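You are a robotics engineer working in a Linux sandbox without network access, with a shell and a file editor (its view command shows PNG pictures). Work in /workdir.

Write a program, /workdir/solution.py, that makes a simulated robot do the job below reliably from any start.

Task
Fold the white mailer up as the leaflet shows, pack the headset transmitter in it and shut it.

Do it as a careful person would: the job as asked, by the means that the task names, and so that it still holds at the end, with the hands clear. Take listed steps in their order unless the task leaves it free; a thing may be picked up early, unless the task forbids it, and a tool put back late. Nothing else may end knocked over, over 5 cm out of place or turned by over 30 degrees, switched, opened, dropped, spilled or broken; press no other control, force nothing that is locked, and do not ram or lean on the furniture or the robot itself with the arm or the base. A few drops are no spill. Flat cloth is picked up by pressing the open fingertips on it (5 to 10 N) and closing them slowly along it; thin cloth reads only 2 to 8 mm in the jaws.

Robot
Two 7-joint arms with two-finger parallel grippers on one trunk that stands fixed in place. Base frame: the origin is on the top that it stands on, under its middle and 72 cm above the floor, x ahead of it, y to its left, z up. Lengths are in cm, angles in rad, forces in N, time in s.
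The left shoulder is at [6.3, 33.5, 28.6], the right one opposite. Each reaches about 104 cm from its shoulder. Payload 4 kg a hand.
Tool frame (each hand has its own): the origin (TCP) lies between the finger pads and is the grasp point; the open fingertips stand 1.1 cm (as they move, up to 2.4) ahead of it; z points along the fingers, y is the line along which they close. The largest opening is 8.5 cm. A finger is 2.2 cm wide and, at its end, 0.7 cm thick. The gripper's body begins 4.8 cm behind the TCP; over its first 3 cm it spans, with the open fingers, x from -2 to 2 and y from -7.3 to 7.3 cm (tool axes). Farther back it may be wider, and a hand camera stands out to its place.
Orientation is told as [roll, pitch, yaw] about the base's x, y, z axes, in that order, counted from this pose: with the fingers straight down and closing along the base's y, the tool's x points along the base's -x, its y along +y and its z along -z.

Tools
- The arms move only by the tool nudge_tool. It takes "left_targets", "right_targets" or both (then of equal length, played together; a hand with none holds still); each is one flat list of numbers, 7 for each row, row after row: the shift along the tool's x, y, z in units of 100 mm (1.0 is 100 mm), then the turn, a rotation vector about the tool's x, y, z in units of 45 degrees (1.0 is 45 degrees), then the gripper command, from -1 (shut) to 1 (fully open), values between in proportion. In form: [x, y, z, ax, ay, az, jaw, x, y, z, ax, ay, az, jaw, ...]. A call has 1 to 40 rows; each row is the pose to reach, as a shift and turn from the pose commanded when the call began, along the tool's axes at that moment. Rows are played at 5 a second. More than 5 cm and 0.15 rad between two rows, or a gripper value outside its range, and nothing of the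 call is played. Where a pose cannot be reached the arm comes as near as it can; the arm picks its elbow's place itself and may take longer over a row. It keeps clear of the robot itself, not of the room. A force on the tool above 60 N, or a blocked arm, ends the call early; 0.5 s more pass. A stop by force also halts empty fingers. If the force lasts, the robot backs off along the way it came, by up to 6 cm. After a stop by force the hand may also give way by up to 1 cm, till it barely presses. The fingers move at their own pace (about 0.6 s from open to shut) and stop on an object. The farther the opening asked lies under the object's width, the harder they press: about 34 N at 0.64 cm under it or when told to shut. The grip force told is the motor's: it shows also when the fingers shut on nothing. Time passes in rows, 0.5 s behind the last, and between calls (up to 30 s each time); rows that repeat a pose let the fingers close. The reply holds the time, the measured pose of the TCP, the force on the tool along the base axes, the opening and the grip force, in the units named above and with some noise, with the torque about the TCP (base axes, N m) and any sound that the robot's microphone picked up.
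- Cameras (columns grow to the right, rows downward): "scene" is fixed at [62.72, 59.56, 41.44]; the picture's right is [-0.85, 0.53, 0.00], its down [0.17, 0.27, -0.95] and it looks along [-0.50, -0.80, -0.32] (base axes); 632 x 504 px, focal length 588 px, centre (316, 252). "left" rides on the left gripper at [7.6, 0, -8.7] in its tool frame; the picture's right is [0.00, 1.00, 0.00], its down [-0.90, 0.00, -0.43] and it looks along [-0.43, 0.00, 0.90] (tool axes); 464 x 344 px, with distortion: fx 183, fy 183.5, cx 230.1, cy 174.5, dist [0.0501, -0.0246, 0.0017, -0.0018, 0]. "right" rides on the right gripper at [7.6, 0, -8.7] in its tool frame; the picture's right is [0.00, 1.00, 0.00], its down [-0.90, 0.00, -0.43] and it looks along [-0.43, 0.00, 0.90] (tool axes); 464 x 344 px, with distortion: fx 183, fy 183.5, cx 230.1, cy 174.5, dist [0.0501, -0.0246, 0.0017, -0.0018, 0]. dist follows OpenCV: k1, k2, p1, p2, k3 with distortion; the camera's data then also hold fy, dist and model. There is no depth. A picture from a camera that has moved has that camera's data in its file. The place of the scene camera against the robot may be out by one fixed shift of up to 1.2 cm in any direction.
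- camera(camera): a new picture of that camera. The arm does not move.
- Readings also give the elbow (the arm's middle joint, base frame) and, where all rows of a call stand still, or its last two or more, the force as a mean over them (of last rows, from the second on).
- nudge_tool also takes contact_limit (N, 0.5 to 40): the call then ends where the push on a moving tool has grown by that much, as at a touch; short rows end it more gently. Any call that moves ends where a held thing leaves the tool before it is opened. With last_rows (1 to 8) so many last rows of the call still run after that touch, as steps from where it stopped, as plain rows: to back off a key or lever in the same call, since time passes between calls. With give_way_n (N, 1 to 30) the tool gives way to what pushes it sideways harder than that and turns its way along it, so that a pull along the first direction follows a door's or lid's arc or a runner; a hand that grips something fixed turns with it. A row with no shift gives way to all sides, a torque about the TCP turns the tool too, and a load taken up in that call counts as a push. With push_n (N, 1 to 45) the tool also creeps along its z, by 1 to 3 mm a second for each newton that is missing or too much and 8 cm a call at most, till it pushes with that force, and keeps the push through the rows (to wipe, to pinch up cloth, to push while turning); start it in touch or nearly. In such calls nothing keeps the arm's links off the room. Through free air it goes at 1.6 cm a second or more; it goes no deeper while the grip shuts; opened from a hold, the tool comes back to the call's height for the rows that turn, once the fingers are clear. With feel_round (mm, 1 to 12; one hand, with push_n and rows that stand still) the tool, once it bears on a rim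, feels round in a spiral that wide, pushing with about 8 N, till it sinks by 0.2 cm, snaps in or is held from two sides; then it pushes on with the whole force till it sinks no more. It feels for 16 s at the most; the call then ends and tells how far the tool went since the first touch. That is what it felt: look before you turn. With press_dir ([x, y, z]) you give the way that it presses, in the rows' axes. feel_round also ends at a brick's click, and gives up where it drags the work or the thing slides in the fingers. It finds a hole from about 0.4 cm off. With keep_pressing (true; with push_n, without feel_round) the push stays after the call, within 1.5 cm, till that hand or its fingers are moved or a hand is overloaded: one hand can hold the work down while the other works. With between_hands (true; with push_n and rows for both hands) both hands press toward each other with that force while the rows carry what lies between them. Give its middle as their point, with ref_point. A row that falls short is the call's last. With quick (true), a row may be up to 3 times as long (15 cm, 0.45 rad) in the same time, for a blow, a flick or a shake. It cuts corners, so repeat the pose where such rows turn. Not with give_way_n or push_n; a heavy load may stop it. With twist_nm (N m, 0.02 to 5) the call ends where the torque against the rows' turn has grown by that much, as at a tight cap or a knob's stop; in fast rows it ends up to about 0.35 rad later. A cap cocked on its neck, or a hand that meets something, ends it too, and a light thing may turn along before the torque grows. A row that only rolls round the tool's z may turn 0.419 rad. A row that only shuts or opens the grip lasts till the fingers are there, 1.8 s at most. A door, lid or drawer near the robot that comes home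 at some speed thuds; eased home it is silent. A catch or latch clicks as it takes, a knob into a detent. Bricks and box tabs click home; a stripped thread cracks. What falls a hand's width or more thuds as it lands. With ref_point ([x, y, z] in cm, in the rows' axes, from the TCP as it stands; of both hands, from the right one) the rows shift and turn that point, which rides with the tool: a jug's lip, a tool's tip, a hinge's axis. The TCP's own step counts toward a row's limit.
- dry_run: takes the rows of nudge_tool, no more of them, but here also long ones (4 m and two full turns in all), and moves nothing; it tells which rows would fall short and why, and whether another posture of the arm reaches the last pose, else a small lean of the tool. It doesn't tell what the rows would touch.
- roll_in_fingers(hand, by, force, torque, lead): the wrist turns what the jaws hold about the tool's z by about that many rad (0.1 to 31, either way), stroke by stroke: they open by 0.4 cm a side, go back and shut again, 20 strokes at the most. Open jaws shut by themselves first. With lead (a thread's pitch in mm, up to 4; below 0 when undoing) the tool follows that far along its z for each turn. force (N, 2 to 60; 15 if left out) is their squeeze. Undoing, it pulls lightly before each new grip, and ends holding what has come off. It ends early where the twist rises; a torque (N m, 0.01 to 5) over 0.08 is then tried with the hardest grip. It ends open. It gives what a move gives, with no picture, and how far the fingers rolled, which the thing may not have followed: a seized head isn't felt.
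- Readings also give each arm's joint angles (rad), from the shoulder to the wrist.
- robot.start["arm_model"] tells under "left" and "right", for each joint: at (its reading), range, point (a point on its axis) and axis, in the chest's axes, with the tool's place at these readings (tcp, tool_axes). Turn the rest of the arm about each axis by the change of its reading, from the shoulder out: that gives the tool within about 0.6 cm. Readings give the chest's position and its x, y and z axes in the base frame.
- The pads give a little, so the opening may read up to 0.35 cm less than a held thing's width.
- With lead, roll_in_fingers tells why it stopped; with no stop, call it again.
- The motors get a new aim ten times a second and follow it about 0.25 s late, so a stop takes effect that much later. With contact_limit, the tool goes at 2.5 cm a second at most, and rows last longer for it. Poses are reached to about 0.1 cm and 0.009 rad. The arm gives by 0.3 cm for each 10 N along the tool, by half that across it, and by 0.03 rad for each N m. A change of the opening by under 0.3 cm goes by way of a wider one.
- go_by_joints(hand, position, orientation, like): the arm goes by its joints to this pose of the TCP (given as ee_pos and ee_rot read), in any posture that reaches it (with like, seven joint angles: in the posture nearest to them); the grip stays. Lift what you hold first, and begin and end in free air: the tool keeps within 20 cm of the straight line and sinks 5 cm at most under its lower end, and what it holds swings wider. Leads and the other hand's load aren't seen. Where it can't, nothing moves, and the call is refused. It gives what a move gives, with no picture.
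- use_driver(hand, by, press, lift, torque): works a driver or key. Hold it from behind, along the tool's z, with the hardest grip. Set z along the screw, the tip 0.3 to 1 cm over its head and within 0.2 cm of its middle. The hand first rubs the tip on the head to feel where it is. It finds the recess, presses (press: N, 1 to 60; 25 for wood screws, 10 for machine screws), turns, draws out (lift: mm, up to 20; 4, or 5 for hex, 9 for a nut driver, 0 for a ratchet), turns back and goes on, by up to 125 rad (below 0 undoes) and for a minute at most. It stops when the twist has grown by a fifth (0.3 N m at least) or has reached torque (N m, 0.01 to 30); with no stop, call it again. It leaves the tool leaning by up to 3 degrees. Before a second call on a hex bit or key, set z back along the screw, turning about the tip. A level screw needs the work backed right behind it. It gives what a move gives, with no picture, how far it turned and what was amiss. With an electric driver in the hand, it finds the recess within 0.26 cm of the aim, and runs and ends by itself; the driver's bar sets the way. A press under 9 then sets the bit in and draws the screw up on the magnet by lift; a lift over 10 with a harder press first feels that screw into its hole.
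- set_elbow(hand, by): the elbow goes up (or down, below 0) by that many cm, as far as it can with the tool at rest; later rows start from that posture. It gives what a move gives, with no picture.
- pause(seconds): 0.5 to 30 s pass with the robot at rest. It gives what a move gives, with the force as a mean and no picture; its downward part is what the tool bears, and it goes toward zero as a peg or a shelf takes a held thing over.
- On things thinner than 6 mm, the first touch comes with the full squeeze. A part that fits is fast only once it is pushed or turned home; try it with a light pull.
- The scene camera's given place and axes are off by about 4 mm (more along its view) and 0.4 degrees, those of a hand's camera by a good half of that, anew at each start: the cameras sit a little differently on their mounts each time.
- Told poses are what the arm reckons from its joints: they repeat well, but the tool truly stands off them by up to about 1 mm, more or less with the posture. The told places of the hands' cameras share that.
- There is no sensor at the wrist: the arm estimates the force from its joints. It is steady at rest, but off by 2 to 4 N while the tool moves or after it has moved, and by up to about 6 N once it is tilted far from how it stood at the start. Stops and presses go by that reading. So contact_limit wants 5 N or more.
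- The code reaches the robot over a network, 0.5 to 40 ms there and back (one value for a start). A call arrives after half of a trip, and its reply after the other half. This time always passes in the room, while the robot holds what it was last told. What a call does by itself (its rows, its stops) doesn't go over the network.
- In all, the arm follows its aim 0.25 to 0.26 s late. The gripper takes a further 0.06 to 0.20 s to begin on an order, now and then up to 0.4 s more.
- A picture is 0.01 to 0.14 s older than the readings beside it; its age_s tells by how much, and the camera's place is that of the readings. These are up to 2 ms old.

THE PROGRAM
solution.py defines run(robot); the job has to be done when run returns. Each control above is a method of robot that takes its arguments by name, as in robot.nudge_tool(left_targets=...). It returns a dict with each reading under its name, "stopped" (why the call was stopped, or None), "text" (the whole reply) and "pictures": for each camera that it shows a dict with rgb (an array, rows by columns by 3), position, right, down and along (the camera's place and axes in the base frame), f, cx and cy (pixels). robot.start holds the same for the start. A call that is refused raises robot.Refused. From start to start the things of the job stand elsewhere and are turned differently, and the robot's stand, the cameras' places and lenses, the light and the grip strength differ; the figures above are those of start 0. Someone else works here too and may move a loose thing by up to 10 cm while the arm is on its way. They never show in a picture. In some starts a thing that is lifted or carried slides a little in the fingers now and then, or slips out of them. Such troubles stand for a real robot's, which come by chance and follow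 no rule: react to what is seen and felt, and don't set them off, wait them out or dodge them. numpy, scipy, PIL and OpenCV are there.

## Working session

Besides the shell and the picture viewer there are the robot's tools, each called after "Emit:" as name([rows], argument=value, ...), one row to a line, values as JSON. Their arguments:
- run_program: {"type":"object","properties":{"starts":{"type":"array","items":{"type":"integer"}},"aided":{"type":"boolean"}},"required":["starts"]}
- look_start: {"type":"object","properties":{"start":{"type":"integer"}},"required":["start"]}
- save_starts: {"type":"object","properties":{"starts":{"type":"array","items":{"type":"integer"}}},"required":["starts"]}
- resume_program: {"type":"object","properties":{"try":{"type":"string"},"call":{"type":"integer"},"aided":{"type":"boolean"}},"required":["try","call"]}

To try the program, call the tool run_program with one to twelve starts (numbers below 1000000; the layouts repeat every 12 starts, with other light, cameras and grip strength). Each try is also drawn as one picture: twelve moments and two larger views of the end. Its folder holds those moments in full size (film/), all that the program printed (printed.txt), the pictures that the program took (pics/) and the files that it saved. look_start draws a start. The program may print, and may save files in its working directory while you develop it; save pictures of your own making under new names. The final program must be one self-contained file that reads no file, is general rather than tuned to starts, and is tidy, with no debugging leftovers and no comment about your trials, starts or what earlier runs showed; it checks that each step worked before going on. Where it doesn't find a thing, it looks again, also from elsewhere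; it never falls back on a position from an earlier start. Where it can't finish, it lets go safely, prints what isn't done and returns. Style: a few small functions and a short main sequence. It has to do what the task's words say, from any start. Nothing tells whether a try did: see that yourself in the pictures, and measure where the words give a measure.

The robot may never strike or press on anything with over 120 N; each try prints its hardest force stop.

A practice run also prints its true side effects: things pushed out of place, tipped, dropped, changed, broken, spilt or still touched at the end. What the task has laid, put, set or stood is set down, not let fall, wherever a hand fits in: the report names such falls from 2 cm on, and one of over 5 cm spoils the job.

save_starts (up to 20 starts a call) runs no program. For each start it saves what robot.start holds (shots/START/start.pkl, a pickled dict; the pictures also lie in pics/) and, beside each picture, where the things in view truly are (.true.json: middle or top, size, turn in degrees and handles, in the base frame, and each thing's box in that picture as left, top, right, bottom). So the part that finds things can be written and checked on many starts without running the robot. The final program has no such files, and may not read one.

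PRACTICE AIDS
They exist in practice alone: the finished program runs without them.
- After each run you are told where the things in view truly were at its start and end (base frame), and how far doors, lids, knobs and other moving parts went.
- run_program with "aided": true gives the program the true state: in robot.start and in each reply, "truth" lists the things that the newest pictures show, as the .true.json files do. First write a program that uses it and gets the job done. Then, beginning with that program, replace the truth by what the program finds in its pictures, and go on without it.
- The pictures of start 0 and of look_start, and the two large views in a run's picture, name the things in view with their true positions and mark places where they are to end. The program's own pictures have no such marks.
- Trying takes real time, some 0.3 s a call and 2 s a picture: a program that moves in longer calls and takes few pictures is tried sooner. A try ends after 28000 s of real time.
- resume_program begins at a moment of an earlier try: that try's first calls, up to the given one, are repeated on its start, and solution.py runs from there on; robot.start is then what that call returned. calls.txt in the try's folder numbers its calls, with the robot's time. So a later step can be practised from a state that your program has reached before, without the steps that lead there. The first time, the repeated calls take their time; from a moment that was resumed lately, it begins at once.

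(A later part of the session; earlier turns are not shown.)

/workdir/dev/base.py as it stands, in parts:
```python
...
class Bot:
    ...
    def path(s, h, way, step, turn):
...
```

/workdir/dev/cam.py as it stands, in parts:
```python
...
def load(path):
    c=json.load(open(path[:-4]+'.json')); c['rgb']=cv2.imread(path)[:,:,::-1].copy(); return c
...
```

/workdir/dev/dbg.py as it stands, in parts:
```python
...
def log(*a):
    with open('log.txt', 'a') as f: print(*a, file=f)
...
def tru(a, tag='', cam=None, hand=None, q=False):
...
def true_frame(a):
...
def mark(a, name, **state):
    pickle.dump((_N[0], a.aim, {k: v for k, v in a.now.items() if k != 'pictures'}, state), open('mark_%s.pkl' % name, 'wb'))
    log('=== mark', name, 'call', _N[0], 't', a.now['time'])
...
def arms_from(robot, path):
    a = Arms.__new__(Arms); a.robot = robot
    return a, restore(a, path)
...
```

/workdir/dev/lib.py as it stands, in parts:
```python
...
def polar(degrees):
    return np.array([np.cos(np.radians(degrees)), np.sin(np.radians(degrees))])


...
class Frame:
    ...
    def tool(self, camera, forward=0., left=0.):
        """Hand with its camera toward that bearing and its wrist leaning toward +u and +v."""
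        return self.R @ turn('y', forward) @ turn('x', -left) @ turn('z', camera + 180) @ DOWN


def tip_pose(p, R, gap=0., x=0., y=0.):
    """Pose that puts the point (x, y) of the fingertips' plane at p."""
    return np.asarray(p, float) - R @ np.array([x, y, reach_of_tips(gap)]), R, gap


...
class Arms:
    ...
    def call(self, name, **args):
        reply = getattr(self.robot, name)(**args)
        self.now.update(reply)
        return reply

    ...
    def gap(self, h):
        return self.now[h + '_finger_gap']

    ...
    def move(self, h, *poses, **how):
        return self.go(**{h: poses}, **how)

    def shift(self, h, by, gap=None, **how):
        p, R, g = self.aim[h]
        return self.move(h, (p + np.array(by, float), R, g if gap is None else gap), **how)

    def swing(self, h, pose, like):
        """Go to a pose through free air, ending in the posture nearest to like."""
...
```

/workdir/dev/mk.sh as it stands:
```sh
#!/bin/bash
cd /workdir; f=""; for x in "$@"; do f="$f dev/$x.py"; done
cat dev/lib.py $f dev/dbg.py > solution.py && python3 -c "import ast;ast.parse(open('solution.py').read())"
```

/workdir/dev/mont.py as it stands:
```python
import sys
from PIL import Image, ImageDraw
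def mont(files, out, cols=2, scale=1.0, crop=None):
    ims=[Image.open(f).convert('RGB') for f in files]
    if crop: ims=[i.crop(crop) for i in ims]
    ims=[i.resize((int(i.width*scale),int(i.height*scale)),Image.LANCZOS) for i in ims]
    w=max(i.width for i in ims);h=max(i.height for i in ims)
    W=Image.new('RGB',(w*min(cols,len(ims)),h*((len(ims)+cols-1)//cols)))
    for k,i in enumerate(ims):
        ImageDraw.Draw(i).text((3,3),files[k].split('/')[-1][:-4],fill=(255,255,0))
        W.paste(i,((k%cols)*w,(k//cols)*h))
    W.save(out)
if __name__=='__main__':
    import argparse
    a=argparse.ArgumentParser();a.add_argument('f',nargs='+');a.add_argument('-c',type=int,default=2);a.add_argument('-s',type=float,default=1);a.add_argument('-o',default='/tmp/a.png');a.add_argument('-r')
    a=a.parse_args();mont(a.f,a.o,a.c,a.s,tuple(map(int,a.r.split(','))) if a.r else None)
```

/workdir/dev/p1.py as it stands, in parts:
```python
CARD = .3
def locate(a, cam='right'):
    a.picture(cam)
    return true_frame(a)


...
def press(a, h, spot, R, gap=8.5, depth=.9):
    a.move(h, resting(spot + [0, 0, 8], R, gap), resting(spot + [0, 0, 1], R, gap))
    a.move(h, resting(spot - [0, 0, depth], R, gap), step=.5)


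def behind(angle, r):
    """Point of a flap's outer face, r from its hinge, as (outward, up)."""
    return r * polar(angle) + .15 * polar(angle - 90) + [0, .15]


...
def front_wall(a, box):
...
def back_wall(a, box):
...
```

```bash
cd /workdir; cat dev/p1.py; cat dev/p2.py; cat dev/x1.py; cat dev/x2.py
```

```text
CARD = .3


def locate(a, cam='right'):
    a.picture(cam)
    return true_frame(a)


def drag(a, goal):
    """Slide the flat blank to the goal under the pressed fingertips; it follows them about half way."""
    for k in range(9):
        box = locate(a)
        miss = np.array([goal.x - box.x, goal.y - box.y, 0])
        spin = goal.yaw - box.yaw
        log('drag', k, miss, spin)
        if np.linalg.norm(miss) < .5 and abs(spin) < 2.5:
            return box
        way = miss * min(1, 7.5 / np.linalg.norm(miss))
        spin = np.clip(spin, -15, 15)
        start = box(3, 0, 0) - way / 2
        start[0] = max(start[0], 15.5)
        if np.linalg.norm(miss) < 7.5:
            start = box(0, 0, 0) - way / 2
        R = turn('z', -spin / 2) @ box.tool(0)
        mid = box(0, 0, 0)
        end = mid + 2 * way + turn('z', 2 * spin) @ (start - mid)
        a.move('right', resting(start + [0, 0, 2], R, 8.5))
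        a.move('right', resting(start + [0, 0, -.05], R, 8.5), step=1., still=1)
        a.move('right', resting(end + [0, 0, -.05], turn('z', 2 * spin) @ R, 8.5), step=1.5, rate=.07)
        a.move('right', resting(end + [0, 0, 2], turn('z', 2 * spin) @ R, 8.5), resting(mid + way + [1, 0, 12], box.tool(0), 8.5))
    raise Trouble('the blank would not slide')


def press(a, h, spot, R, gap=8.5, depth=.9):
    a.move(h, resting(spot + [0, 0, 8], R, gap), resting(spot + [0, 0, 1], R, gap))
    a.move(h, resting(spot - [0, 0, depth], R, gap), step=.5)


def behind(angle, r):
    """Point of a flap's outer face, r from its hinge, as (outward, up)."""
    return r * polar(angle) + .15 * polar(angle - 90) + [0, .15]


def crease_back(a, box):
    """Hold the back wall down and swing the base up, which leaves the back wall standing half open."""
    R = box.tool(180, -38)
    a.swing('right', resting(box(-9, 0, 12), R, 8.5), [1.4, .73, -.3, 1.73, .8, 1., .9])
    press(a, 'right', box(-9.2, 0, CARD), R)
    tru(a, 'holder', 'right', 'right', True)
    R = box.tool(0, 40)
    def at(angle):
        u, z = 10.5 * polar(angle) + behind(angle * 1.28, 3.9)
        return tip_pose(box(u - 5.25, 5, z), R, x=-1.1)
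    a.swing('left', tip_pose(box(13, 7, 10), R), [.4, .8, 0, 1.5, 0, 1.3, -.25])
    a.move('left', tip_pose(box(12, 5, 2), R, x=-1.1), tip_pose(box(11, 5, -2), R, x=-1.1), tip_pose(box(9, 5, -2), R, x=-1.1))
    tru(a, 'under', 'scene', 'left', True)
    for t in (0, 20, 40, 60, 80, 95, 105):
        a.move('left', at(t - 10 if t else -4), at(t), step=1.2)
        tru(a, 'base %d' % t, 'scene' if t in (40, 105) else None, 'left')
    a.call('pause', seconds=4)
    a.move('left', *map(at, (90, 75, 60, 45, 32)), step=2.)
    a.shift('left', (8, 4, 0))
    tru(a, 'released', 'scene', 'left')
    a.move('right', resting(box(-9, 0, 3), box.tool(180, -38), 8.5), resting(box(-8, -1, 9), box.tool(180, -20), 8.5))
    tru(a, 'let go', 'scene', 'right')


def front_wall(a, box):
    press(a, 'right', box(-2.5, -2, CARD), box.tool(180, -5))
    tru(a, 'holder', 'scene', 'right', True)
    box = locate(a)
    def at(angle):
        u, z = behind(angle, 3.9)
        return tip_pose(box(5.25 + u, 5.5, z), box.tool(0, 40 - max(angle, 0) / 14), x=-1.1)
    R = box.tool(0, 40)
    a.move('left', tip_pose(box(13, 5.5, 3), R, x=-1.1), tip_pose(box(11, 5.5, -2), R, x=-1.1), at(-32))
    tru(a, 'under', 'scene', 'left', True)
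    for angles in ((-15, 0), (20, 40), (60, 80), (100, 120), (130, 138), (146,)):
        a.move('left', *map(at, angles), step=1.)
        tru(a, 'front %d' % angles[-1], None, 'left')
    a.picture('scene')
    a.call('pause', seconds=12)
    a.move('left', at(110), at(85), at(60), tip_pose(box(11, 8, 9), R), step=1.5)
    tru(a, 'released', 'scene', 'left')
    a.shift('right', (0, 0, 3))
    a.shift('right', (0, 0, 18), gap=0.)


def back_wall(a, box):
    press(a, 'left', box(-1, 16.4, CARD), box.tool(0, 15, 20), 0., 1.1)
    tru(a, 'holder', 'scene', 'left', True)
    box = locate(a)
    def at(angle, r, lean):
        u, z = behind(angle, r)
        return tip_pose(box(-5.25 - u, 4.5, z), box.tool(180, -lean), x=-1.1)
    a.move('right', at(65, 24, 10), at(45, 23.5, 15), at(42, 18, 20))
    tru(a, 'behind', 'scene', 'right', True)
    for way in ((52, 18, 22), (64, 18, 26), (74, 13, 34), (84, 9, 40), (88, 3.9, 40), (110, 3.9, 35), (130, 3.9, 30), (138, 3.9, 28), (146, 3.9, 26)):
        a.move('right', at(*way), step=1.2)
        tru(a, 'back %s' % (way,), 'scene' if way[1] == 9 else None, 'right')
    a.picture('scene')
    a.call('pause', seconds=12)
    a.move('right', at(110, 3.9, 35), at(80, 3.9, 40), at(72, 9, 40), at(68, 15, 30), at(70, 24, 15), step=1.5)
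    tru(a, 'released', 'scene', 'right', True)


HAND_OF = {1: 'left', -1: 'right'}


def fold_ear(a, box, side, end):
    """Sweep a fingertip round the ear's crease, far past square, so that it springs back to about square."""
    h = HAND_OF[side]
    R = box.tool(0, 5, 15 * side) if end > 0 else box.tool(0, 35, 28 * side)
    def at(angle, z=1.7):
        out, inward = np.interp(angle, (50, 100), (4.2, 3.3)) * polar(angle) + 1.15 * polar(angle - 90)
        return tip_pose(box(end * (5.5 - inward), side * (8 + out), z), R)
    def place(u, v, z):
        return tip_pose(box(u, side * v, z), R)
    if end > 0:
        a.move(h, place(9, 12, 10), place(8.5, 12, 2))
    else:
        a.move(h, place(-3, 18, 9), place(-9, 17, 2), place(-9.3, 12.4, 1.7))
    tru(a, 'at ear', 'scene', h, True)
    for angles in ((0, 20), (40, 60), (80, 100), (120, 135), (150,), (170 if end > 0 else 158,)):
        a.move(h, *map(at, angles), step=1.2)
        tru(a, 'ear %d' % angles[-1], None, h)
    a.call('pause', seconds=4)
    a.move(h, at(140), at(110), at(80), at(50), step=1.5)
    tru(a, 'released', 'scene', h)
    if end > 0:
        a.move(h, place(8.5, 11, 3), place(8.8, 6.5, 3.5), step=1.5)
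        a.move(h, place(6.5, 6.5, 3.5), step=1., still=1)
        tru(a, 'wall in', None, h)
        a.move(h, place(8.8, 6.5, 3.5), place(8.8, 12, 5))
    else:
        a.move(h, place(-9, 13, 3), place(-12, 13, 8), place(-12, 9.6, 9.5), step=1.5)
        a.move(h, place(-7.2, 9.6, 9.5), step=1., still=1)
        tru(a, 'wall in', None, h)
        a.move(h, place(-11, 10, 9.5), place(-11, 16, 9.5), place(-2, 16, 10))
    tru(a, 'left', 'scene', h)


def raise_side(a, box, side):
    """Lift the side wall from below by its overhanging front edge, which leaves it half raised."""
    h, R = HAND_OF[side], box.tool(0, 45)
    def at(angle):
        v, z = behind(angle, 4.)
        return tip_pose(box(3.9, side * (9.4 + v), z - 1.4), R, x=-1.1)
    a.move(h, tip_pose(box(8, side * 13.4, 5), R, x=-1.1), tip_pose(box(6.5, side * 13.4, -2), R, x=-1.1), at(-10))
    tru(a, 'under', 'scene', h, True)
    for angles in ((0, 15), (30, 45), (60, 75), (86,)):
        a.move(h, *map(at, angles), step=1.)
        tru(a, 'side %d' % angles[-1], None, h)
    a.picture('scene')
    a.call('pause', seconds=3)
    a.move(h, at(70), at(50), at(35), step=1.5)
    a.shift(h, (4, 0, 2))
    tru(a, 'released', 'scene', h)


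def roll_side(a, box, side):
    """Push the inner wall over with the inner finger, then pinch it to the outer wall."""
    h = HAND_OF[side]
    def at(v, z, gap=5., lean=0.):
        return tip_pose(box(0, side * v, z), box.tool(0, 12, lean * side), gap, y=side * gap / 2)
    p, R, g = at(19.5, 7., 5, 15)
    a.move(h, (p + box.R @ [8, 0, 1], R, g), (p, R, g))
    tru(a, 'outside', 'scene', h, True)
    for way in ((16, 7.4, 5, 15), (13.2, 8.6, 5, 12), (9.4, 9, 5, 6), (7.6, 8.8), (6.25, 8.15), (5.5, 7), (5.2, 5.85), (5.2, 4.25, 4.), (6.1, 3, 2.8), (6.9, 2.5, 1.8), (7.95, 2.3, 0), (7.95, 1.9, 0)):
        a.move(h, at(*way), step=.8, still=1)
        tru(a, 'roll %s' % (way,), 'scene' if way[0] in (9.4, 5.2, 7.95) else None, h)
    log('gap', a.gap(h))

def run(robot):
    a = Arms(robot)
    a.swing('left', (np.array([42, 30, 25.]), Frame(0, 0, 0).tool(0), 0.), [.17,.14,.03,1.87,0,1.14,-.14])
    a.swing('right', (np.array([24, 0, 20.]), Frame(0, 0, 0).tool(0), 8.5), [1.46,.21,.05,2.04,.44,.89,-1.69])
    box = drag(a, Frame(29.2, 10.5, 0))
    mark(a, 'dragged')
    crease_back(a, box)
    mark(a, 'creased')
    front_wall(a, box)
    mark(a, 'front')
    box = locate(a)
    back_wall(a, box)
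    mark(a, 'back')

def run(robot):
    a, _ = arms_from(robot, '/workdir/runs/016_start0/mark_back.pkl')
    a.shift('left', (0, 0, 3)); 
    box = true_frame(a)
    press(a, 'left', box(0, 3., CARD), box.tool(0, 15, 40), 0., 1.3)
    tru(a, 'holder', 'scene', 'left', True)
    a.shift('right', (0, -20, 3))
    a.swing('right', tip_pose(box(-3, -18, 14), box.tool(0, 35, -28)), [.3, .3, .3, 2, 0, 1, -1.])
    box = locate(a)
    fold_ear(a, box, -1, -1)
    fold_ear(a, box, -1, 1)
    mark(a, 'ears')
    box = locate(a)
    raise_side(a, box, -1)
    mark(a, 'raised')
    roll_side(a, box, -1)
    mark(a, 'rolled')
```

```bash
cd /workdir; ls; ls dev; cat runs/020_start0/log.txt; cat runs/017_start0/log.txt
```

```text
dev
pics
runs
shots
solution.py
start0
base.py
cam.py
dbg.py
e1.py
e2.py
e3.py
e4.py
e5.py
e6.py
e7.py
e8.py
e9.py
kin.py
last.sh
lib.py
mk.sh
mont.py
p1.py
p2.py
post.py
x1.py
x2.py
x3.py
[84] holder l lag[-0.08  0.03  0.92] F[ 1.  3. 26.] q[-0.6   1.04 -0.73  2.39 -0.57  0.15  0.53] gap 0.0 | BW=81 FW=82 LBE=-1 LFE=-1 M=[29.2,10.6,0.2]/92.0/0 RBE=-1 RFE=-1 RWT=-1 T=[23.2,-35.9,1.2]/133.0
[89] at ear r lag[-0.05  0.01 -0.05] F[-2. -1. -2.] q[ 0.08  0.93 -0.53  2.15 -0.58  0.52 -0.04] gap 0.0 | 
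[90] ear 20 r lag[-0.03 -0.05  0.  ] F[-3. -0. -1.] | BW=94 LBE=26
[91] ear 60 r lag[0.01 0.03 0.03] F[-3. -1. -2.] | BW=93 LBE=60
[92] ear 100 r lag[-0.04  0.01  0.04] F[-1. -3. -1.] | BW=90 LBE=93
[93] ear 135 r lag[0.01 0.06 0.  ] F[-1. -2. -2.] | BW=84 LBE=130
[94] ear 150 r lag[-0.   -0.02  0.  ] F[-0. -2. -3.] | BW=79 LBE=143
[95] ear 158 r lag[ 0.02 -0.01  0.02] F[ 1. -1. -2.] | BW=76 LBE=149
[98] released r lag[-0.02 -0.    0.01] F[-1.  0. -0.] | BW=75 LBE=86 M=[29.2,10.5,0.2]/92.0/0
[100] wall in r lag[-0.12 -0.1   0.03] F[-3. -3. -1.] | BW=90 LLW=36 M=[28.4,10.7,0.2]/85.0/0 ROW=1 lid=1
[102] left r lag[ 0.   -0.02 -0.01] F[-2. -1. -2.] | BW=82 LLW=15
[104] at ear r lag[-0.04 -0.01 -0.04] F[ 0. -1. -2.] q[ 0.39  0.71 -0.28  1.92 -0.2   0.47 -0.4 ] gap 0.0 | 
[105] ear 20 r lag[-0.04 -0.01  0.07] F[-1. -1. -1.] | 
[106] ear 60 r lag[-0.04 -0.03 -0.01] F[-0. -3. -1.] | FW=85 LFE=41
[107] ear 100 r lag[-0.08 -0.05  0.04] F[-2. -4.  0.] | FW=82 LFE=125
[108] ear 135 r lag[-0.04 -0.02  0.01] F[-2. -2. -0.] | FW=72 LFE=164
[109] ear 150 r lag[-0.07 -0.02  0.08] F[-3. -3. -1.] | FW=66 LFE=172
[110] ear 170 r lag[-0.2  -0.13  0.08] F[-4. -4.  0.] | FW=41
[113] released r lag[-0.08 -0.    0.04] F[-1. -2. -1.] | FW=62 LFE=101 M=[28.4,10.6,0.2]/85.0/0
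[115] wall in r lag[-0.05 -0.03  0.02] F[-2.  0. -2.] | FW=72
[117] left r lag[-0.05  0.01  0.06] F[ 1. -2. -2.] | M=[28.5,10.6,0.2]/85.0/0
=== mark ears call 117 t 187.0
[120] under r lag[ 0.68 -0.04  0.01] F[11.  0. -1.] q[ 0.38  1.16 -0.23  1.35 -0.22  1.29 -0.5 ] gap 0.0 | 
[121] side 15 r lag[ 0.69 -0.12 -0.21] F[13.  0. -4.] | LOW=2
[122] side 45 r lag[ 0.14 -0.22 -0.11] F[ 2. -3. -3.] | BW=81 LOW=32 M=[28.3,10.6,0.2]/84.0/0
[123] side 75 r lag[ 0.16 -0.29 -0.08] F[ 4. -4. -2.] | LOW=68
[124] side 86 r lag[ 0.18 -0.25 -0.02] F[ 4. -4. -1.] | LBE=88 LOW=85
[129] released r lag[-0.05 -0.03  0.01] F[-0.  1. -0.] | LBE=86 LOW=46 RWT=0
=== mark raised call 129 t 199.8
[131] outside r lag[-0.02 -0.06  0.06] F[-1. -2. -1.] q[ 0.14  0.47 -0.39  2.32 -0.39  0.44 -0.24] gap 5.04 | 
[132] roll (16, 7.4, 5, 15) r lag[-0.01 -0.05  0.1 ] F[-0. -4.  1.] | LOW=48
[133] roll (13.2, 8.6, 5, 12) r lag[-0.   -0.07  0.16] F[ 0. -4.  2.] | LIW=4 LOW=56 LWT=5
[135] roll (9.4, 9, 5, 6) r lag[-0.08  0.03  0.16] F[-1. -2.  4.] | LIW=7 LOW=70 LWT=7
[136] roll (7.6, 8.8) r lag[-0.11  0.04  0.16] F[-2. -0.  5.] | LBE=87 LIW=8 LOW=79 LWT=9 M=[28.4,10.6,0.2]/84.0/0
[137] roll (6.25, 8.15) r lag[-0.16  0.08  0.25] F[-3. -1.  6.] | LBE=88 LIW=12 LOW=81 LWT=13
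[138] roll (5.5, 7) r lag[-0.12  0.09  0.21] F[-2. -1.  3.] | LBE=86 LIW=16 LOW=71 LWT=38
[140] roll (5.2, 5.85) r lag[ 0.02 -0.05  0.07] F[ 1. -2.  2.] | LIW=15 LOW=64 LWT=84
[142] roll (5.2, 4.25, 4.0) r lag[-0.    0.11  1.24] F[-0. -3. 26.] | FW=73 LBE=88 LFE=111 LIW=7 LOW=70 LWT=94 M=[28.4,10.6,0.1]/84.0/0
   ! stop stopped in row 3 (right hand): the held thing left the tool; the commanded pose is now the measured one
[144] roll (6.1, 3, 2.8) r lag[0.07 0.8  2.06] F[-6.  1. 46.] | BW=86 FW=87 LBE=115 LFE=150 LIW=5 LOW=92 LWT=89 M=[28.4,10.6,0.2]/84.0/0
   ! stop stopped in row 2 (right hand): the force on the tool passed its limit at 62 N (the readings are from after the stop); the commanded pose is now the me
[145] roll (6.9, 2.5, 1.8) r lag[0. 0. 0.] F[-0.  0.  6.] | BW=83 FW=81 LBE=91 LFE=120 LIW=6 LOW=88 LWT=87
   ! stop stopped in row 6 (right hand): the force on the tool passed its limit at 69 N (the readings are from after the stop); the commanded pose is now the me
[147] roll (7.95, 2.3, 0) r lag[0. 0. 0.] F[-1. -2.  7.] | FW=79 LFE=109 LIW=4 LOW=90 LWT=81 M=[28.4,10.7,0.2]/84.0/0
   ! stop stopped in row 5 (right hand): the force on the tool passed its limit at 68 N (the readings are from after the stop); the commanded pose is now the me
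[149] roll (7.95, 1.9, 0) r lag[0. 0. 0.] F[-3. -2.  7.] | BW=82 LBE=90 LFE=105 LIW=6 LWT=80
gap 0.0
=== mark rolled call 149 t 220.7
[84] holder l lag[-0.07  0.02  0.73] F[ 1.  2. 20.] q[-0.6   1.03 -0.72  2.39 -0.56  0.17  0.53] gap 0.0 | BW=81 FW=82 LBE=-1 LFE=-1 LLW=1 M=[29.2,10.6,0.2]/92.0/0 RBE=-1 RFE=-1 RWT=-1 T=[23.2,-35.9,1.2]/133.0
[89] at ear r lag[-0.05  0.01 -0.04] F[-2. -2. -2.] q[ 0.1   0.94 -0.53  2.15 -0.59  0.52 -0.04] gap 0.0 | LLW=0
[90] ear 20 r lag[0.02 0.01 0.07] F[-3. -1. -0.] | BW=95 LBE=26
[91] ear 60 r lag[-0.17 -0.1   0.12] F[-6. -6.  1.] | BW=94 LBE=48 LWT=1 M=[29.6,10.7,0.2]/95.0/0
[92] ear 100 r lag[ 0.04  0.   -0.01] F[-2. -2. -1.] | BW=92 LBE=94
[93] ear 135 r lag[-0.01  0.04  0.06] F[ 0. -2. -2.] | BW=79 LBE=138
[94] ear 150 r lag[ 0.04 -0.03  0.01] F[-0. -2. -2.] | BW=74 LBE=150
[97] released r lag[-0.03 -0.04  0.  ] F[-1. -0. -3.] | BW=73 LBE=76
[99] at ear r lag[0.04 0.05 0.03] F[ 0. -1. -1.] q[ 0.4   0.73 -0.26  1.86 -0.24  0.56 -0.37] gap 0.0 | 
[100] ear 20 r lag[ 0.03 -0.01  0.03] F[ 1. -0. -2.] | FW=88 LFE=31
[101] ear 60 r lag[0.02 0.   0.  ] F[ 1. -2. -2.] | LFE=62 M=[29.5,10.7,0.2]/95.0/0
[102] ear 100 r lag[ 0.04 -0.02  0.03] F[ 0. -2. -0.] | FW=87 LFE=94
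[103] ear 135 r lag[-0.04 -0.04 -0.01] F[-1. -2. -1.] | FW=83 LFE=127
[104] ear 150 r lag[-0.   -0.02  0.03] F[-1. -2. -0.] | FW=80 LFE=141
[107] released r lag[ 0.01 -0.02 -0.03] F[-2. -1. -1.] | FW=78 LFE=70
=== mark ears call 107 t 165.3
[110] under r lag[ 0.06 -0.03  0.02] F[ 0. -1. -0.] q[ 0.45  1.25 -0.24  1.1  -0.13  1.5  -0.46] gap 0.0 | 
[111] side 15 r lag[ 0.   -0.05 -0.01] F[ 0. -0. -2.] | LOW=12 M=[29.5,10.6,0.2]/95.0/0
[112] side 45 r lag[ 0.11 -0.08 -0.03] F[ 2. -3. -1.] | LOW=38
[113] side 75 r lag[ 0.09 -0.05  0.07] F[ 0. -5.  1.] | FW=74 LBE=84 LFE=84 LOW=75
[114] side 88 r lag[ 0.06 -0.05  0.09] F[ 0. -3.  0.] | LBE=90 LFE=90 LOW=90
[119] released r lag[ 0.   -0.04  0.01] F[-1.  0. -1.] | LFE=72 LOW=48
=== mark raised call 119 t 179.0
[121] outside r lag[-0.   -0.05  0.02] F[-0. -1. -1.] q[ 0.27  0.54 -0.35  2.04 -0.25  0.67 -0.32] gap 6.04 | LBE=76
[122] roll (15.5, 7.7, 6, 15) r lag[ 0.    0.06 -0.06] F[-0. -1. -1.] | 
[123] roll (12.8, 8.8, 6, 12) r lag[ 0.   -0.04 -0.03] F[-1. -2. -1.] | FW=73 LBE=79 LFE=79 LIW=2 LOW=63 LWT=2
[125] roll (9, 9, 6, 6) r lag[-0.03 -0.08  0.03] F[-0. -0. -1.] | LBE=87 LFE=87 LIW=3 LOW=84 LWT=3
[126] roll (6.2, 8) r lag[ 0.04 -0.07  0.11] F[-2. -3.  4.] | BW=72 LBE=107 LFE=108 LIW=12 LOW=95 LWT=16
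[127] roll (4.6, 6.3) r lag[ 0.08 -0.2   0.3 ] F[-2. -8.  9.] | BW=73 LBE=110 LFE=110 LIW=13 LOW=96 LWT=53
[129] roll (4.3, 4.3) r lag[0.33 0.02 1.83] F[ -4. -15.  37.] | LBE=112 LFE=112 LIW=22 LWT=59 M=[29.5,10.6,0.1]/95.0/0
[130] roll (5.1, 2.9, 4.2) r lag[-0.02  0.27  0.38] F[-1.  1.  6.] | BW=72 FW=72 LBE=103 LFE=103 LIW=84 LOW=94 LWT=46 M=[29.5,10.6,0.2]/95.0/0
[131] roll (6.3, 2.1, 2.5) r lag[-0.12  0.56  0.36] F[-2.  8.  5.] | BW=71 LBE=89 LFE=89 LIW=94 LOW=88 LWT=44
[132] roll (7.1, 1.9, 1.5) r lag[-0.14  1.08  0.56] F[-3. 14.  9.] | LIW=98 LWT=43 M=[29.5,10.4,0.2]/95.0/0
[134] roll (7.95, 1.7, 0) r lag[-0.19  1.5   0.86] F[-4. 22. 10.] | BW=72 LIW=110 LOW=89 LWT=36 M=[29.5,9.6,0.2]/94.0/0 ROW=1 RWT=0
gap 1.52
=== mark rolled call 134 t 194.2
```

```bash
cd /workdir; python3 -c "
import json
d=json.load(open('shots/0/pics/000_scene.true.json')) if __import__('os').path.exists('shots/0/pics/000_scene.true.json') else None
print(json.dumps(d)[:6000])
"; ls shots/0 shots/0/pics runs/020_start0 runs/020_start0/pics
```

```text
{"time_s": 0.0, "things": [{"name": "white mailer", "centre": [21.2, -1.5, 0.2], "size": [16.6, 10.5, 0.3], "yaw": 98.0, "tilt": 0, "foot_top_z": [0.0, 0.3], "box": [262, 330, 396, 403]}, {"name": "headset transmitter", "centre": [23.2, -35.9, 1.2], "size": [8.5, 4.8, 2.4], "yaw": 133.0, "tilt": 0, "foot_top_z": [0.0, 2.4], "box": [191, 269, 242, 292]}, {"name": "white mailer inside", "top": [20.9, -1.5, 0.3], "size": [12.2, 7.8], "yaw": 98.0}, {"name": "white mailer left front ear", "centre": [30.3, -10.6, 0.2], "handles": [[30.1, -12.4, 0.2]], "moves": "turns", "axis": [-0.99, -0.14, 0.0], "pivot": [30.2, -8.3, 0.2], "now": -0.0, "shut_open": [90.0, 0.0], "box": [226, 341, 261, 363]}, {"name": "white mailer front wall", "centre": [28.9, -0.4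, 0.2], "moves": "turns", "axis": [0.14, -0.99, 0.0], "pivot": [26.4, -0.7, 0.2], "now": 0.0, "shut_open": [90.0, 0.0], "box": [233, 352, 337, 417]}, {"name": "white mailer left inner wall", "centre": [23.6, -17.9, 0.2], "handles": [[23.8, -19.6, 0.2]], "moves": "turns", "axis": [-0.99, -0.14, 0.0], "pivot": [23.2, -15.4, 0.2], "now": 0.0, "shut_open": [90.0, 0.0], "box": [226, 309, 293, 337]}, {"name": "white mailer right front ear", "centre": [27.4, 9.8, 0.2], "handles": [[26.8, 11.5, 0.2]], "moves": "turns", "axis": [0.99, 0.14, 0.0], "pivot": [27.9, 7.5, 0.2], "now": -0.0, "shut_open": [90.0, 0.0], "box": [307, 401, 360, 430]}, {"name": "white mailer left wall top", "centre": [23.2, -15.1, 0.2], "moves": "turns", "axis": [-0.99, -0.14, 0.0], "pivot": [23.1, -14.8, 0.2], "now": 0.0, "shut_open": [90.0, 0.0], "box": [241, 319, 295, 338]}]}
runs/020_start0:
calls.txt
film
film.png
log.txt
mark_ears.pkl
mark_raised.pkl
mark_rolled.pkl
pics
printed.txt
solution.py

runs/020_start0/pics:
100_scene.json
100_scene.png
104_scene.json
104_scene.png
108_right.json
108_right.png
110_scene.json
110_scene.png
120_scene.json
120_scene.png
124_scene.json
124_scene.png
126_scene.json
126_scene.png
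136_scene.json
136_scene.png
140_scene.json
140_scene.png
141_right.json
141_right.png
143_scene.json
143_scene.png
148_scene.json
148_scene.png
152_scene.json
152_scene.png
154_scene.json
154_scene.png
158_scene.json
158_scene.png
163_scene.json
163_scene.png
165_scene.json
165_scene.png
170_scene.json
170_scene.png
172_scene.json
172_scene.png

shots/0:
pics
start.pkl

shots/0/pics:
000_left.json
000_left.png
000_left.true.json
000_right.json
000_right.png
000_right.true.json
000_scene.json
000_scene.png
000_scene.true.json
```

```bash
cd /workdir; ls pics start0/pics; python3 dev/mont.py runs/020_start0/pics/{143,154,163,172}_scene.png -c 2 -s 2 -r 180,200,520,480; python3 - <<'E'
import json,glob
seen={}
for f in sorted(glob.glob('shots/*/pics/*.true.json')):
    for t in json.load(open(f))['things']:
        seen.setdefault(t['name'],t)
for n,t in seen.items(): print(n, {k:v for k,v in t.items() if k in('moves','shut_open','size','now')})
E
```

```text
pics:

start0/pics:
000_left.json
000_left.png
000_right.json
000_right.png
000_scene.json
000_scene.png
white mailer {'size': [16.6, 10.5, 0.3]}
headset transmitter {'size': [8.5, 4.8, 2.4]}
white mailer inside {'size': [12.2, 7.8]}
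white mailer left front ear {'moves': 'turns', 'now': -0.0, 'shut_open': [90.0, 0.0]}
white mailer front wall {'moves': 'turns', 'now': 0.0, 'shut_open': [90.0, 0.0]}
white mailer left inner wall {'moves': 'turns', 'now': 0.0, 'shut_open': [90.0, 0.0]}
white mailer right front ear {'moves': 'turns', 'now': -0.0, 'shut_open': [90.0, 0.0]}
white mailer left wall top {'moves': 'turns', 'now': 0.0, 'shut_open': [90.0, 0.0]}
white mailer left outer wall {'moves': 'turns', 'now': -0.0, 'shut_open': [90.0, 0.0]}
white mailer right outer wall {'moves': 'turns', 'now': -0.0, 'shut_open': [90.0, 0.0]}
white mailer right wall top {'moves': 'turns', 'now': 0.0, 'shut_open': [90.0, 0.0]}
white mailer back wall {'moves': 'turns', 'now': -0.0, 'shut_open': [90.0, 0.0]}
white mailer left back ear {'moves': 'turns', 'now': 0.0, 'shut_open': [90.0, 0.0]}
white mailer right inner wall {'moves': 'turns', 'now': 0.0, 'shut_open': [90.0, 0.0]}
white mailer right back ear {'moves': 'turns', 'now': 0.0, 'shut_open': [90.0, 0.0]}
white mailer lid {'moves': 'turns', 'now': -0.0, 'shut_open': [90.0, 0.0]}
white mailer left lid wing {'moves': 'turns', 'now': 0.0, 'shut_open': [90.0, 0.0]}
```

View /tmp/a.png

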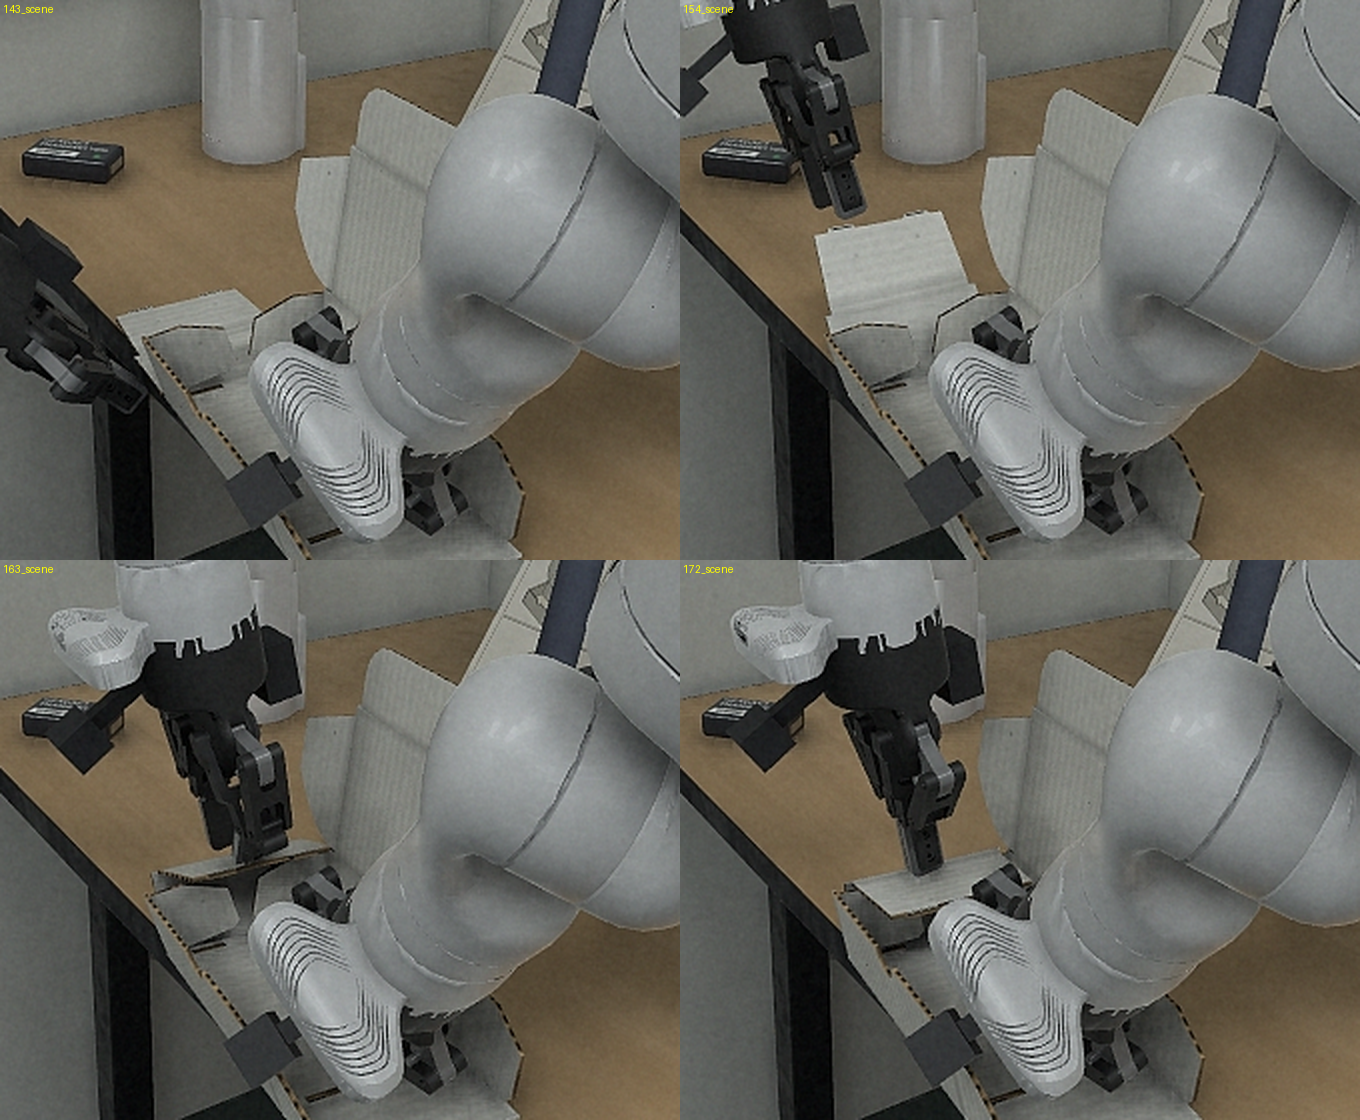

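```bash
cd /workdir; cat runs/016_start0/log.txt | cut -c1-170; ls -l --time-style=full-iso runs/016_start0/solution.py runs/016_start0/log.txt runs/020_start0/solution.py runs/020_start0/log.txt; tail -2 runs/016_start0/calls.txt | cut -c1-200
```

```text
drag 0 [ 7.98 11.96  0.  ] -8.04088475139542
drag 1 [3.3  5.34 0.  ] -6.283493121591591
drag 2 [-0.76 -1.    0.  ] -4.6449343832507175
drag 3 [0.26 0.1  0.  ] -0.6441155814029049
=== mark dragged call 19 t 33.9
[23] holder r lag[0.03 0.05 0.78] F[-3. -6. 18.] q[ 1.61  0.89 -0.14  1.9   1.15  0.88  0.46] gap 8.56 | M=[28.9,10.4,0.2]/91.0/0 T=[23.2,-35.9,1.2]/133.0
[26] under l lag[ 0.02  0.01 -0.01] F[-0. -0.  0.] q[ 0.19  1.12 -0.22  1.37 -0.03  1.32 -0.35] gap 0.0 | 
[27] base 0 l lag[ 0.04 -0.04 -0.01] F[-0. -0. -0.] | BW=4 FW=1 M=[28.9,10.4,0.6]/91.0/4
[28] base 20 l lag[ 0.03 -0.03  0.04] F[ 1.  1. -1.] | BW=12 FW=3 M=[28.5,10.4,2.7]/91.0/20 lid=9
[30] base 40 l lag[-0.02  0.03  0.07] F[ 1.  1. -1.] | BW=27 FW=5 LLW=1 M=[27.6,10.4,4.6]/91.0/39 lid=13
[31] base 60 l lag[-0.01 -0.01 -0.01] F[ 0.  1. -2.] | BW=49 M=[26.1,10.4,5.8]/91.0/61 lid=12
[32] base 80 l lag[-0.03 -0.01  0.02] F[ 1.  0. -0.] | BW=76 FW=4 M=[24.1,10.4,6.1]/91.0/85 lid=8
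[33] base 95 l lag[0.01 0.   0.01] F[2. 0. 0.] | BW=96 M=[22.6,10.3,5.7]/91.0/101 lid=5
[35] base 105 l lag[ 0.01 -0.01  0.  ] F[3. 0. 1.] | BW=109 M=[21.7,10.3,5.3]/91.0/112 lid=3
[39] released l lag[0.03 0.05 0.03] F[-1. -1.  1.] | BW=59 FW=1 M=[26.4,10.4,4.7]/91.0/59 lid=1
[41] let go r lag[ 0.01 -0.01  0.01] F[-3. -2.  1.] | BW=58
=== mark creased call 41 t 68.2
[44] holder r lag[-0.02  0.07  0.8 ] F[-1. -6. 17.] q[ 0.89  0.81 -0.44  1.84  0.72  0.63  1.35] gap 8.56 | BW=49 M=[29.1,10.5,0.2]/91.0/0 lid=0
[47] under l lag[ 0.04 -0.02 -0.03] F[ 2. -1.  0.] q[ 0.18  1.11 -0.21  1.4  -0.04  1.31 -0.34] gap 0.0 | FW=2
[48] front 0 l lag[0.03 0.01 0.04] F[-1.  1. -2.] | FW=4 LOW=1 M=[29.1,10.5,0.5]/91.0/4
[49] front 40 l lag[ 0.21  0.04 -0.05] F[ 5.  2. -3.] | FW=24 LOW=2 M=[29.1,10.5,0.7]/91.0/7 ROW=1
[50] front 80 l lag[0.33 0.11 0.09] F[ 6.  3. -1.] | FW=63 M=[29.0,10.6,0.6]/92.0/5
[51] front 120 l lag[0.25 0.09 0.1 ] F[5. 1. 0.] | FW=114 M=[29.0,10.6,0.4]/92.0/3
[52] front 138 l lag[0.16 0.04 0.14] F[ 4. -1.  0.] | FW=133 LOW=0 M=[29.0,10.6,0.2]/92.0/0 ROW=0
[53] front 146 l lag[0.32 0.03 0.37] F[5. 1. 7.] | FW=137 LFE=-4 RFE=-4
[57] released l lag[-0.    0.01  0.03] F[-1.  0. -1.] | FW=82 LFE=-1 RFE=-1
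=== mark front call 59 t 98.1
[63] holder l lag[-0.05 -0.02  0.83] F[-1. -0. 25.] q[-0.45  0.69 -0.34  2.35 -0.25  0.44  0.32] gap 0.0 | M=[29.0,10.5,0.2]/92.0/0
[66] behind r lag[-0.01 -0.02 -0.  ] F[-1. -1.  2.] q[ 1.41  0.67 -0.54  1.66  0.76  1.13  0.89] gap 0.0 | M=[29.0,10.6,0.2]/92.0/0
[67] back (52, 18, 22) r lag[-0.01 -0.02  0.03] F[-3. -0. -0.] | BW=54
[68] back (64, 18, 26) r lag[ 0.01 -0.05  0.02] F[-2. -2. -1.] | BW=64 lid=1
[69] back (74, 13, 34) r lag[-0.03  0.01  0.03] F[-2. -2.  0.] | BW=73 lid=2
[71] back (84, 9, 40) r lag[-0.08  0.02  0.02] F[-2. -3.  1.] | BW=83 RIW=1
[72] back (88, 3.9, 40) r lag[-0.05 -0.04 -0.06] F[-4. -4. -1.] | BW=87 lid=0
[73] back (110, 3.9, 35) r lag[-0.16  0.02 -0.04] F[-5. -3.  1.] | BW=107 M=[29.1,10.5,0.2]/92.0/0
[74] back (130, 3.9, 30) r lag[-0.2   0.04  0.05] F[-5. -1.  1.] | BW=126 RWT=-1
[75] back (138, 3.9, 28) r lag[-0.17  0.05  0.06] F[-7. -3.  1.] | BW=134
[76] back (146, 3.9, 26) r lag[-0.34  0.04  0.36] F[-8. -5.  7.] | BW=137 LBE=-2 M=[29.1,10.6,0.2]/92.0/0 RBE=-2
[80] released r lag[ 0.02 -0.07 -0.05] F[-1. -0. -1.] q[ 1.18  0.53 -0.63  1.5   0.58  1.29  1.24] gap 0.0 | BW=82 M=[29.2,10.6,0.2]/92.0/0 RBE=-1
=== mark back call 80 t 132.3
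-rw-r--r-- 1 agent agent  3399 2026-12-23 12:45:11.635194420 +0000 runs/016_start0/log.txt
-rw-r--r-- 1 agent agent 13333 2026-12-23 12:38:46.859262457 +0000 runs/016_start0/solution.py
-rw-r--r-- 1 agent agent  4240 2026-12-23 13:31:21.154814003 +0000 runs/020_start0/log.txt
-rw-r--r-- 1 agent agent 16591 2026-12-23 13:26:20.941773374 +0000 runs/020_start0/solution.py
79 132.3 s nudge_tool
80 132.4 s camera
```

```bash
cd /workdir; python3 - <<'E'
s=open('dev/p1.py').read()
s=s.replace("(130, 138), (146,)):","(130, 138), (146,), (156,), (165,)):").replace("seconds=12)\n    a.move('left', at(110)","seconds=8)\n    tru(a, 'held', None, 'left')\n    a.move('left', at(135), at(110)")
s=s.replace("(146, 3.9, 26)):","(146, 3.9, 26), (156, 3.9, 25), (165, 3.9, 24)):").replace("seconds=12)\n    a.move('right', at(110, 3.9, 35)","seconds=8)\n    tru(a, 'held', None, 'right')\n    a.move('right', at(135, 3.9, 28), at(110, 3.9, 35)")
open('dev/p1.py','w').write(s)
E
cat > dev/p2.py <<'E'


HAND_OF = {1: 'left', -1: 'right'}


def fold_ear(a, box, side, end):
    """Sweep a fingertip round the ear's crease, far past square, so that it springs back to about square."""
    h = HAND_OF[side]
    def lean(angle):
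        if end > 0:
            return box.tool(0, np.interp(angle, (60, 120), (5, -3)), 10 * side)
        return box.tool(0, np.interp(angle, (60, 130), (35, 22)), side * np.interp(angle, (60, 130), (28, 10)))
    def at(angle):
        out, inward = np.interp(angle, (50, 100), (4.2, 3.3)) * polar(angle) + 1.15 * polar(angle - 90)
        z = 1.1 if end > 0 else np.interp(angle, (60, 130), (1.7, 1.2))
        return tip_pose(box(end * (5.35 - inward), side * (8 + out), z), lean(angle))
    def place(u, v, z):
        return tip_pose(box(u, side * v, z), lean(0))
    if end > 0:
        a.move(h, place(9.5, 12, 10), place(9.5, 12, 2))
    else:
        a.move(h, place(-3, 18, 9), place(-9, 17, 2), place(-9.3, 12.4, 1.7))
    tru(a, 'at ear', 'scene', h, True)
    for angles in ((0, 20), (40, 60), (80, 100), (120, 135), (150,), (162,)):
        a.move(h, *map(at, angles), step=1.2)
        tru(a, 'ear %d' % angles[-1], None, h)
    a.call('pause', seconds=4)
    a.move(h, at(140), at(110), at(80), at(50), step=1.5)
    tru(a, 'released', 'scene', h)
    a.move(h, place(end * 2, 13.5, 3), place(0, 13.5, 9))


def right_wall(a, box, side, end):
    """Wipe the folded ear down and inward, which stands its wall up square."""
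    h, R = HAND_OF[side], box.tool(0, 25 if end < 0 else 5)
    def at(u, z):
        return tip_pose(box(end * u, side * 7.85, z), R)
    a.move(h, at(3.3, 8), at(3.5, 5.8))
    a.move(h, at(3.4, 4.85), at(2.4, 4.55), step=.4, still=1)
    tru(a, 'wiped', 'scene', h)
    a.move(h, at(2.4, 8))
    tru(a, 'off', None, h)


def roll_side(a, box, side):
    """Lift the side flap by its overhanging edge, roll it over the ears and pinch it till its tabs are home."""
    h = HAND_OF[side]
    def at(u, v, z, lean, gap=5.2):
        return tip_pose(box(u, side * v, z), box.tool(0, lean), gap, x=1.1, y=side * gap / 2)
    def under(angle):
        v, z = behind(angle, 4.)
        return at(5.4, 9.5 + v, z - 2.9, 45)
    a.move(h, at(9.5, 13.4, 5, 45), at(8, 13.4, -3.6, 45), under(-10))
    tru(a, 'under', 'scene', h, True)
    for angles in ((0, 15), (30, 45), (60, 80)):
        a.move(h, *map(under, angles), step=1.)
        tru(a, 'side %d' % angles[-1], None, h)
    mark(a, 'raised%d' % side)
    for way in ((5, 10.9, 6, 42), (3.5, 10.4, 9.4, 30), (3.2, 8.9, 9.5, 25), (3, 7.45, 9, 20), (2.5, 5.6, 7.5, 15), (2.2, 4.7, 5.5, 12, 4.2),
                (2.2, 4.9, 4.1, 12, 3.7), (2.2, 5.6, 3, 12, 2.9), (2.2, 6.45, 2.4, 12, 2.1), (2.2, 7.2, 2.2, 12, 1.3), (2.2, 7.95, 2.1, 12, 0), (2.2, 7.95, 1.7, 12, 0)):
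        a.move(h, at(*way), step=.8, still=1)
        tru(a, 'roll %s' % (way,), 'scene' if way[1] in (10.4, 5.6, 7.95) else None, h)
    log('gap', a.gap(h))
    a.shift(h, (0, 0, 0), gap=3., still=3)
    tru(a, 'opened', 'scene', h)
E
cat > dev/x2.py <<'E'

def run(robot):
    a, _ = arms_from(robot, '/workdir/runs/016_start0/mark_creased.pkl')
    box = locate(a)
    front_wall(a, box)
    mark(a, 'front')
    box = locate(a)
    back_wall(a, box)
    mark(a, 'back')
    a.shift('left', (0, 0, 3)); 
    box = true_frame(a)
    press(a, 'left', box(0, 3., CARD), box.tool(0, 15, 40), 0., 1.3)
    tru(a, 'holder', 'scene', 'left', True)
    a.shift('right', (0, -20, 3))
    a.swing('right', tip_pose(box(-3, -18, 14), box.tool(0, 35, -28)), [.3, .3, .3, 2, 0, 1, -1.])
    box = locate(a)
    fold_ear(a, box, -1, -1)
    fold_ear(a, box, -1, 1)
    mark(a, 'ears')
    box = locate(a)
    right_wall(a, box, -1, -1)
    right_wall(a, box, -1, 1)
    mark(a, 'square')
    roll_side(a, box, -1)
    mark(a, 'rolled')
E
dev/mk.sh p1 p2 x2; grep -n "box = \|Frame(" dev/x1.py
```

```text
4:    a.swing('left', (np.array([42, 30, 25.]), Frame(0, 0, 0).tool(0), 0.), [.17,.14,.03,1.87,0,1.14,-.14])
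5:    a.swing('right', (np.array([24, 0, 20.]), Frame(0, 0, 0).tool(0), 8.5), [1.46,.21,.05,2.04,.44,.89,-1.69])
6:    box = drag(a, Frame(29.2, 10.5, 0))
12:    box = locate(a)
```

```bash
cd /workdir; sed -i "0,/    box = locate(a)/s//    box = Frame(28.94, 10.4, .65)/" dev/x2.py; dev/mk.sh p1 p2 x2; head -6 dev/x2.py
```

```text
def run(robot):
    a, _ = arms_from(robot, '/workdir/runs/016_start0/mark_creased.pkl')
    box = Frame(28.94, 10.4, .65)
    front_wall(a, box)
    mark(a, 'front')
```

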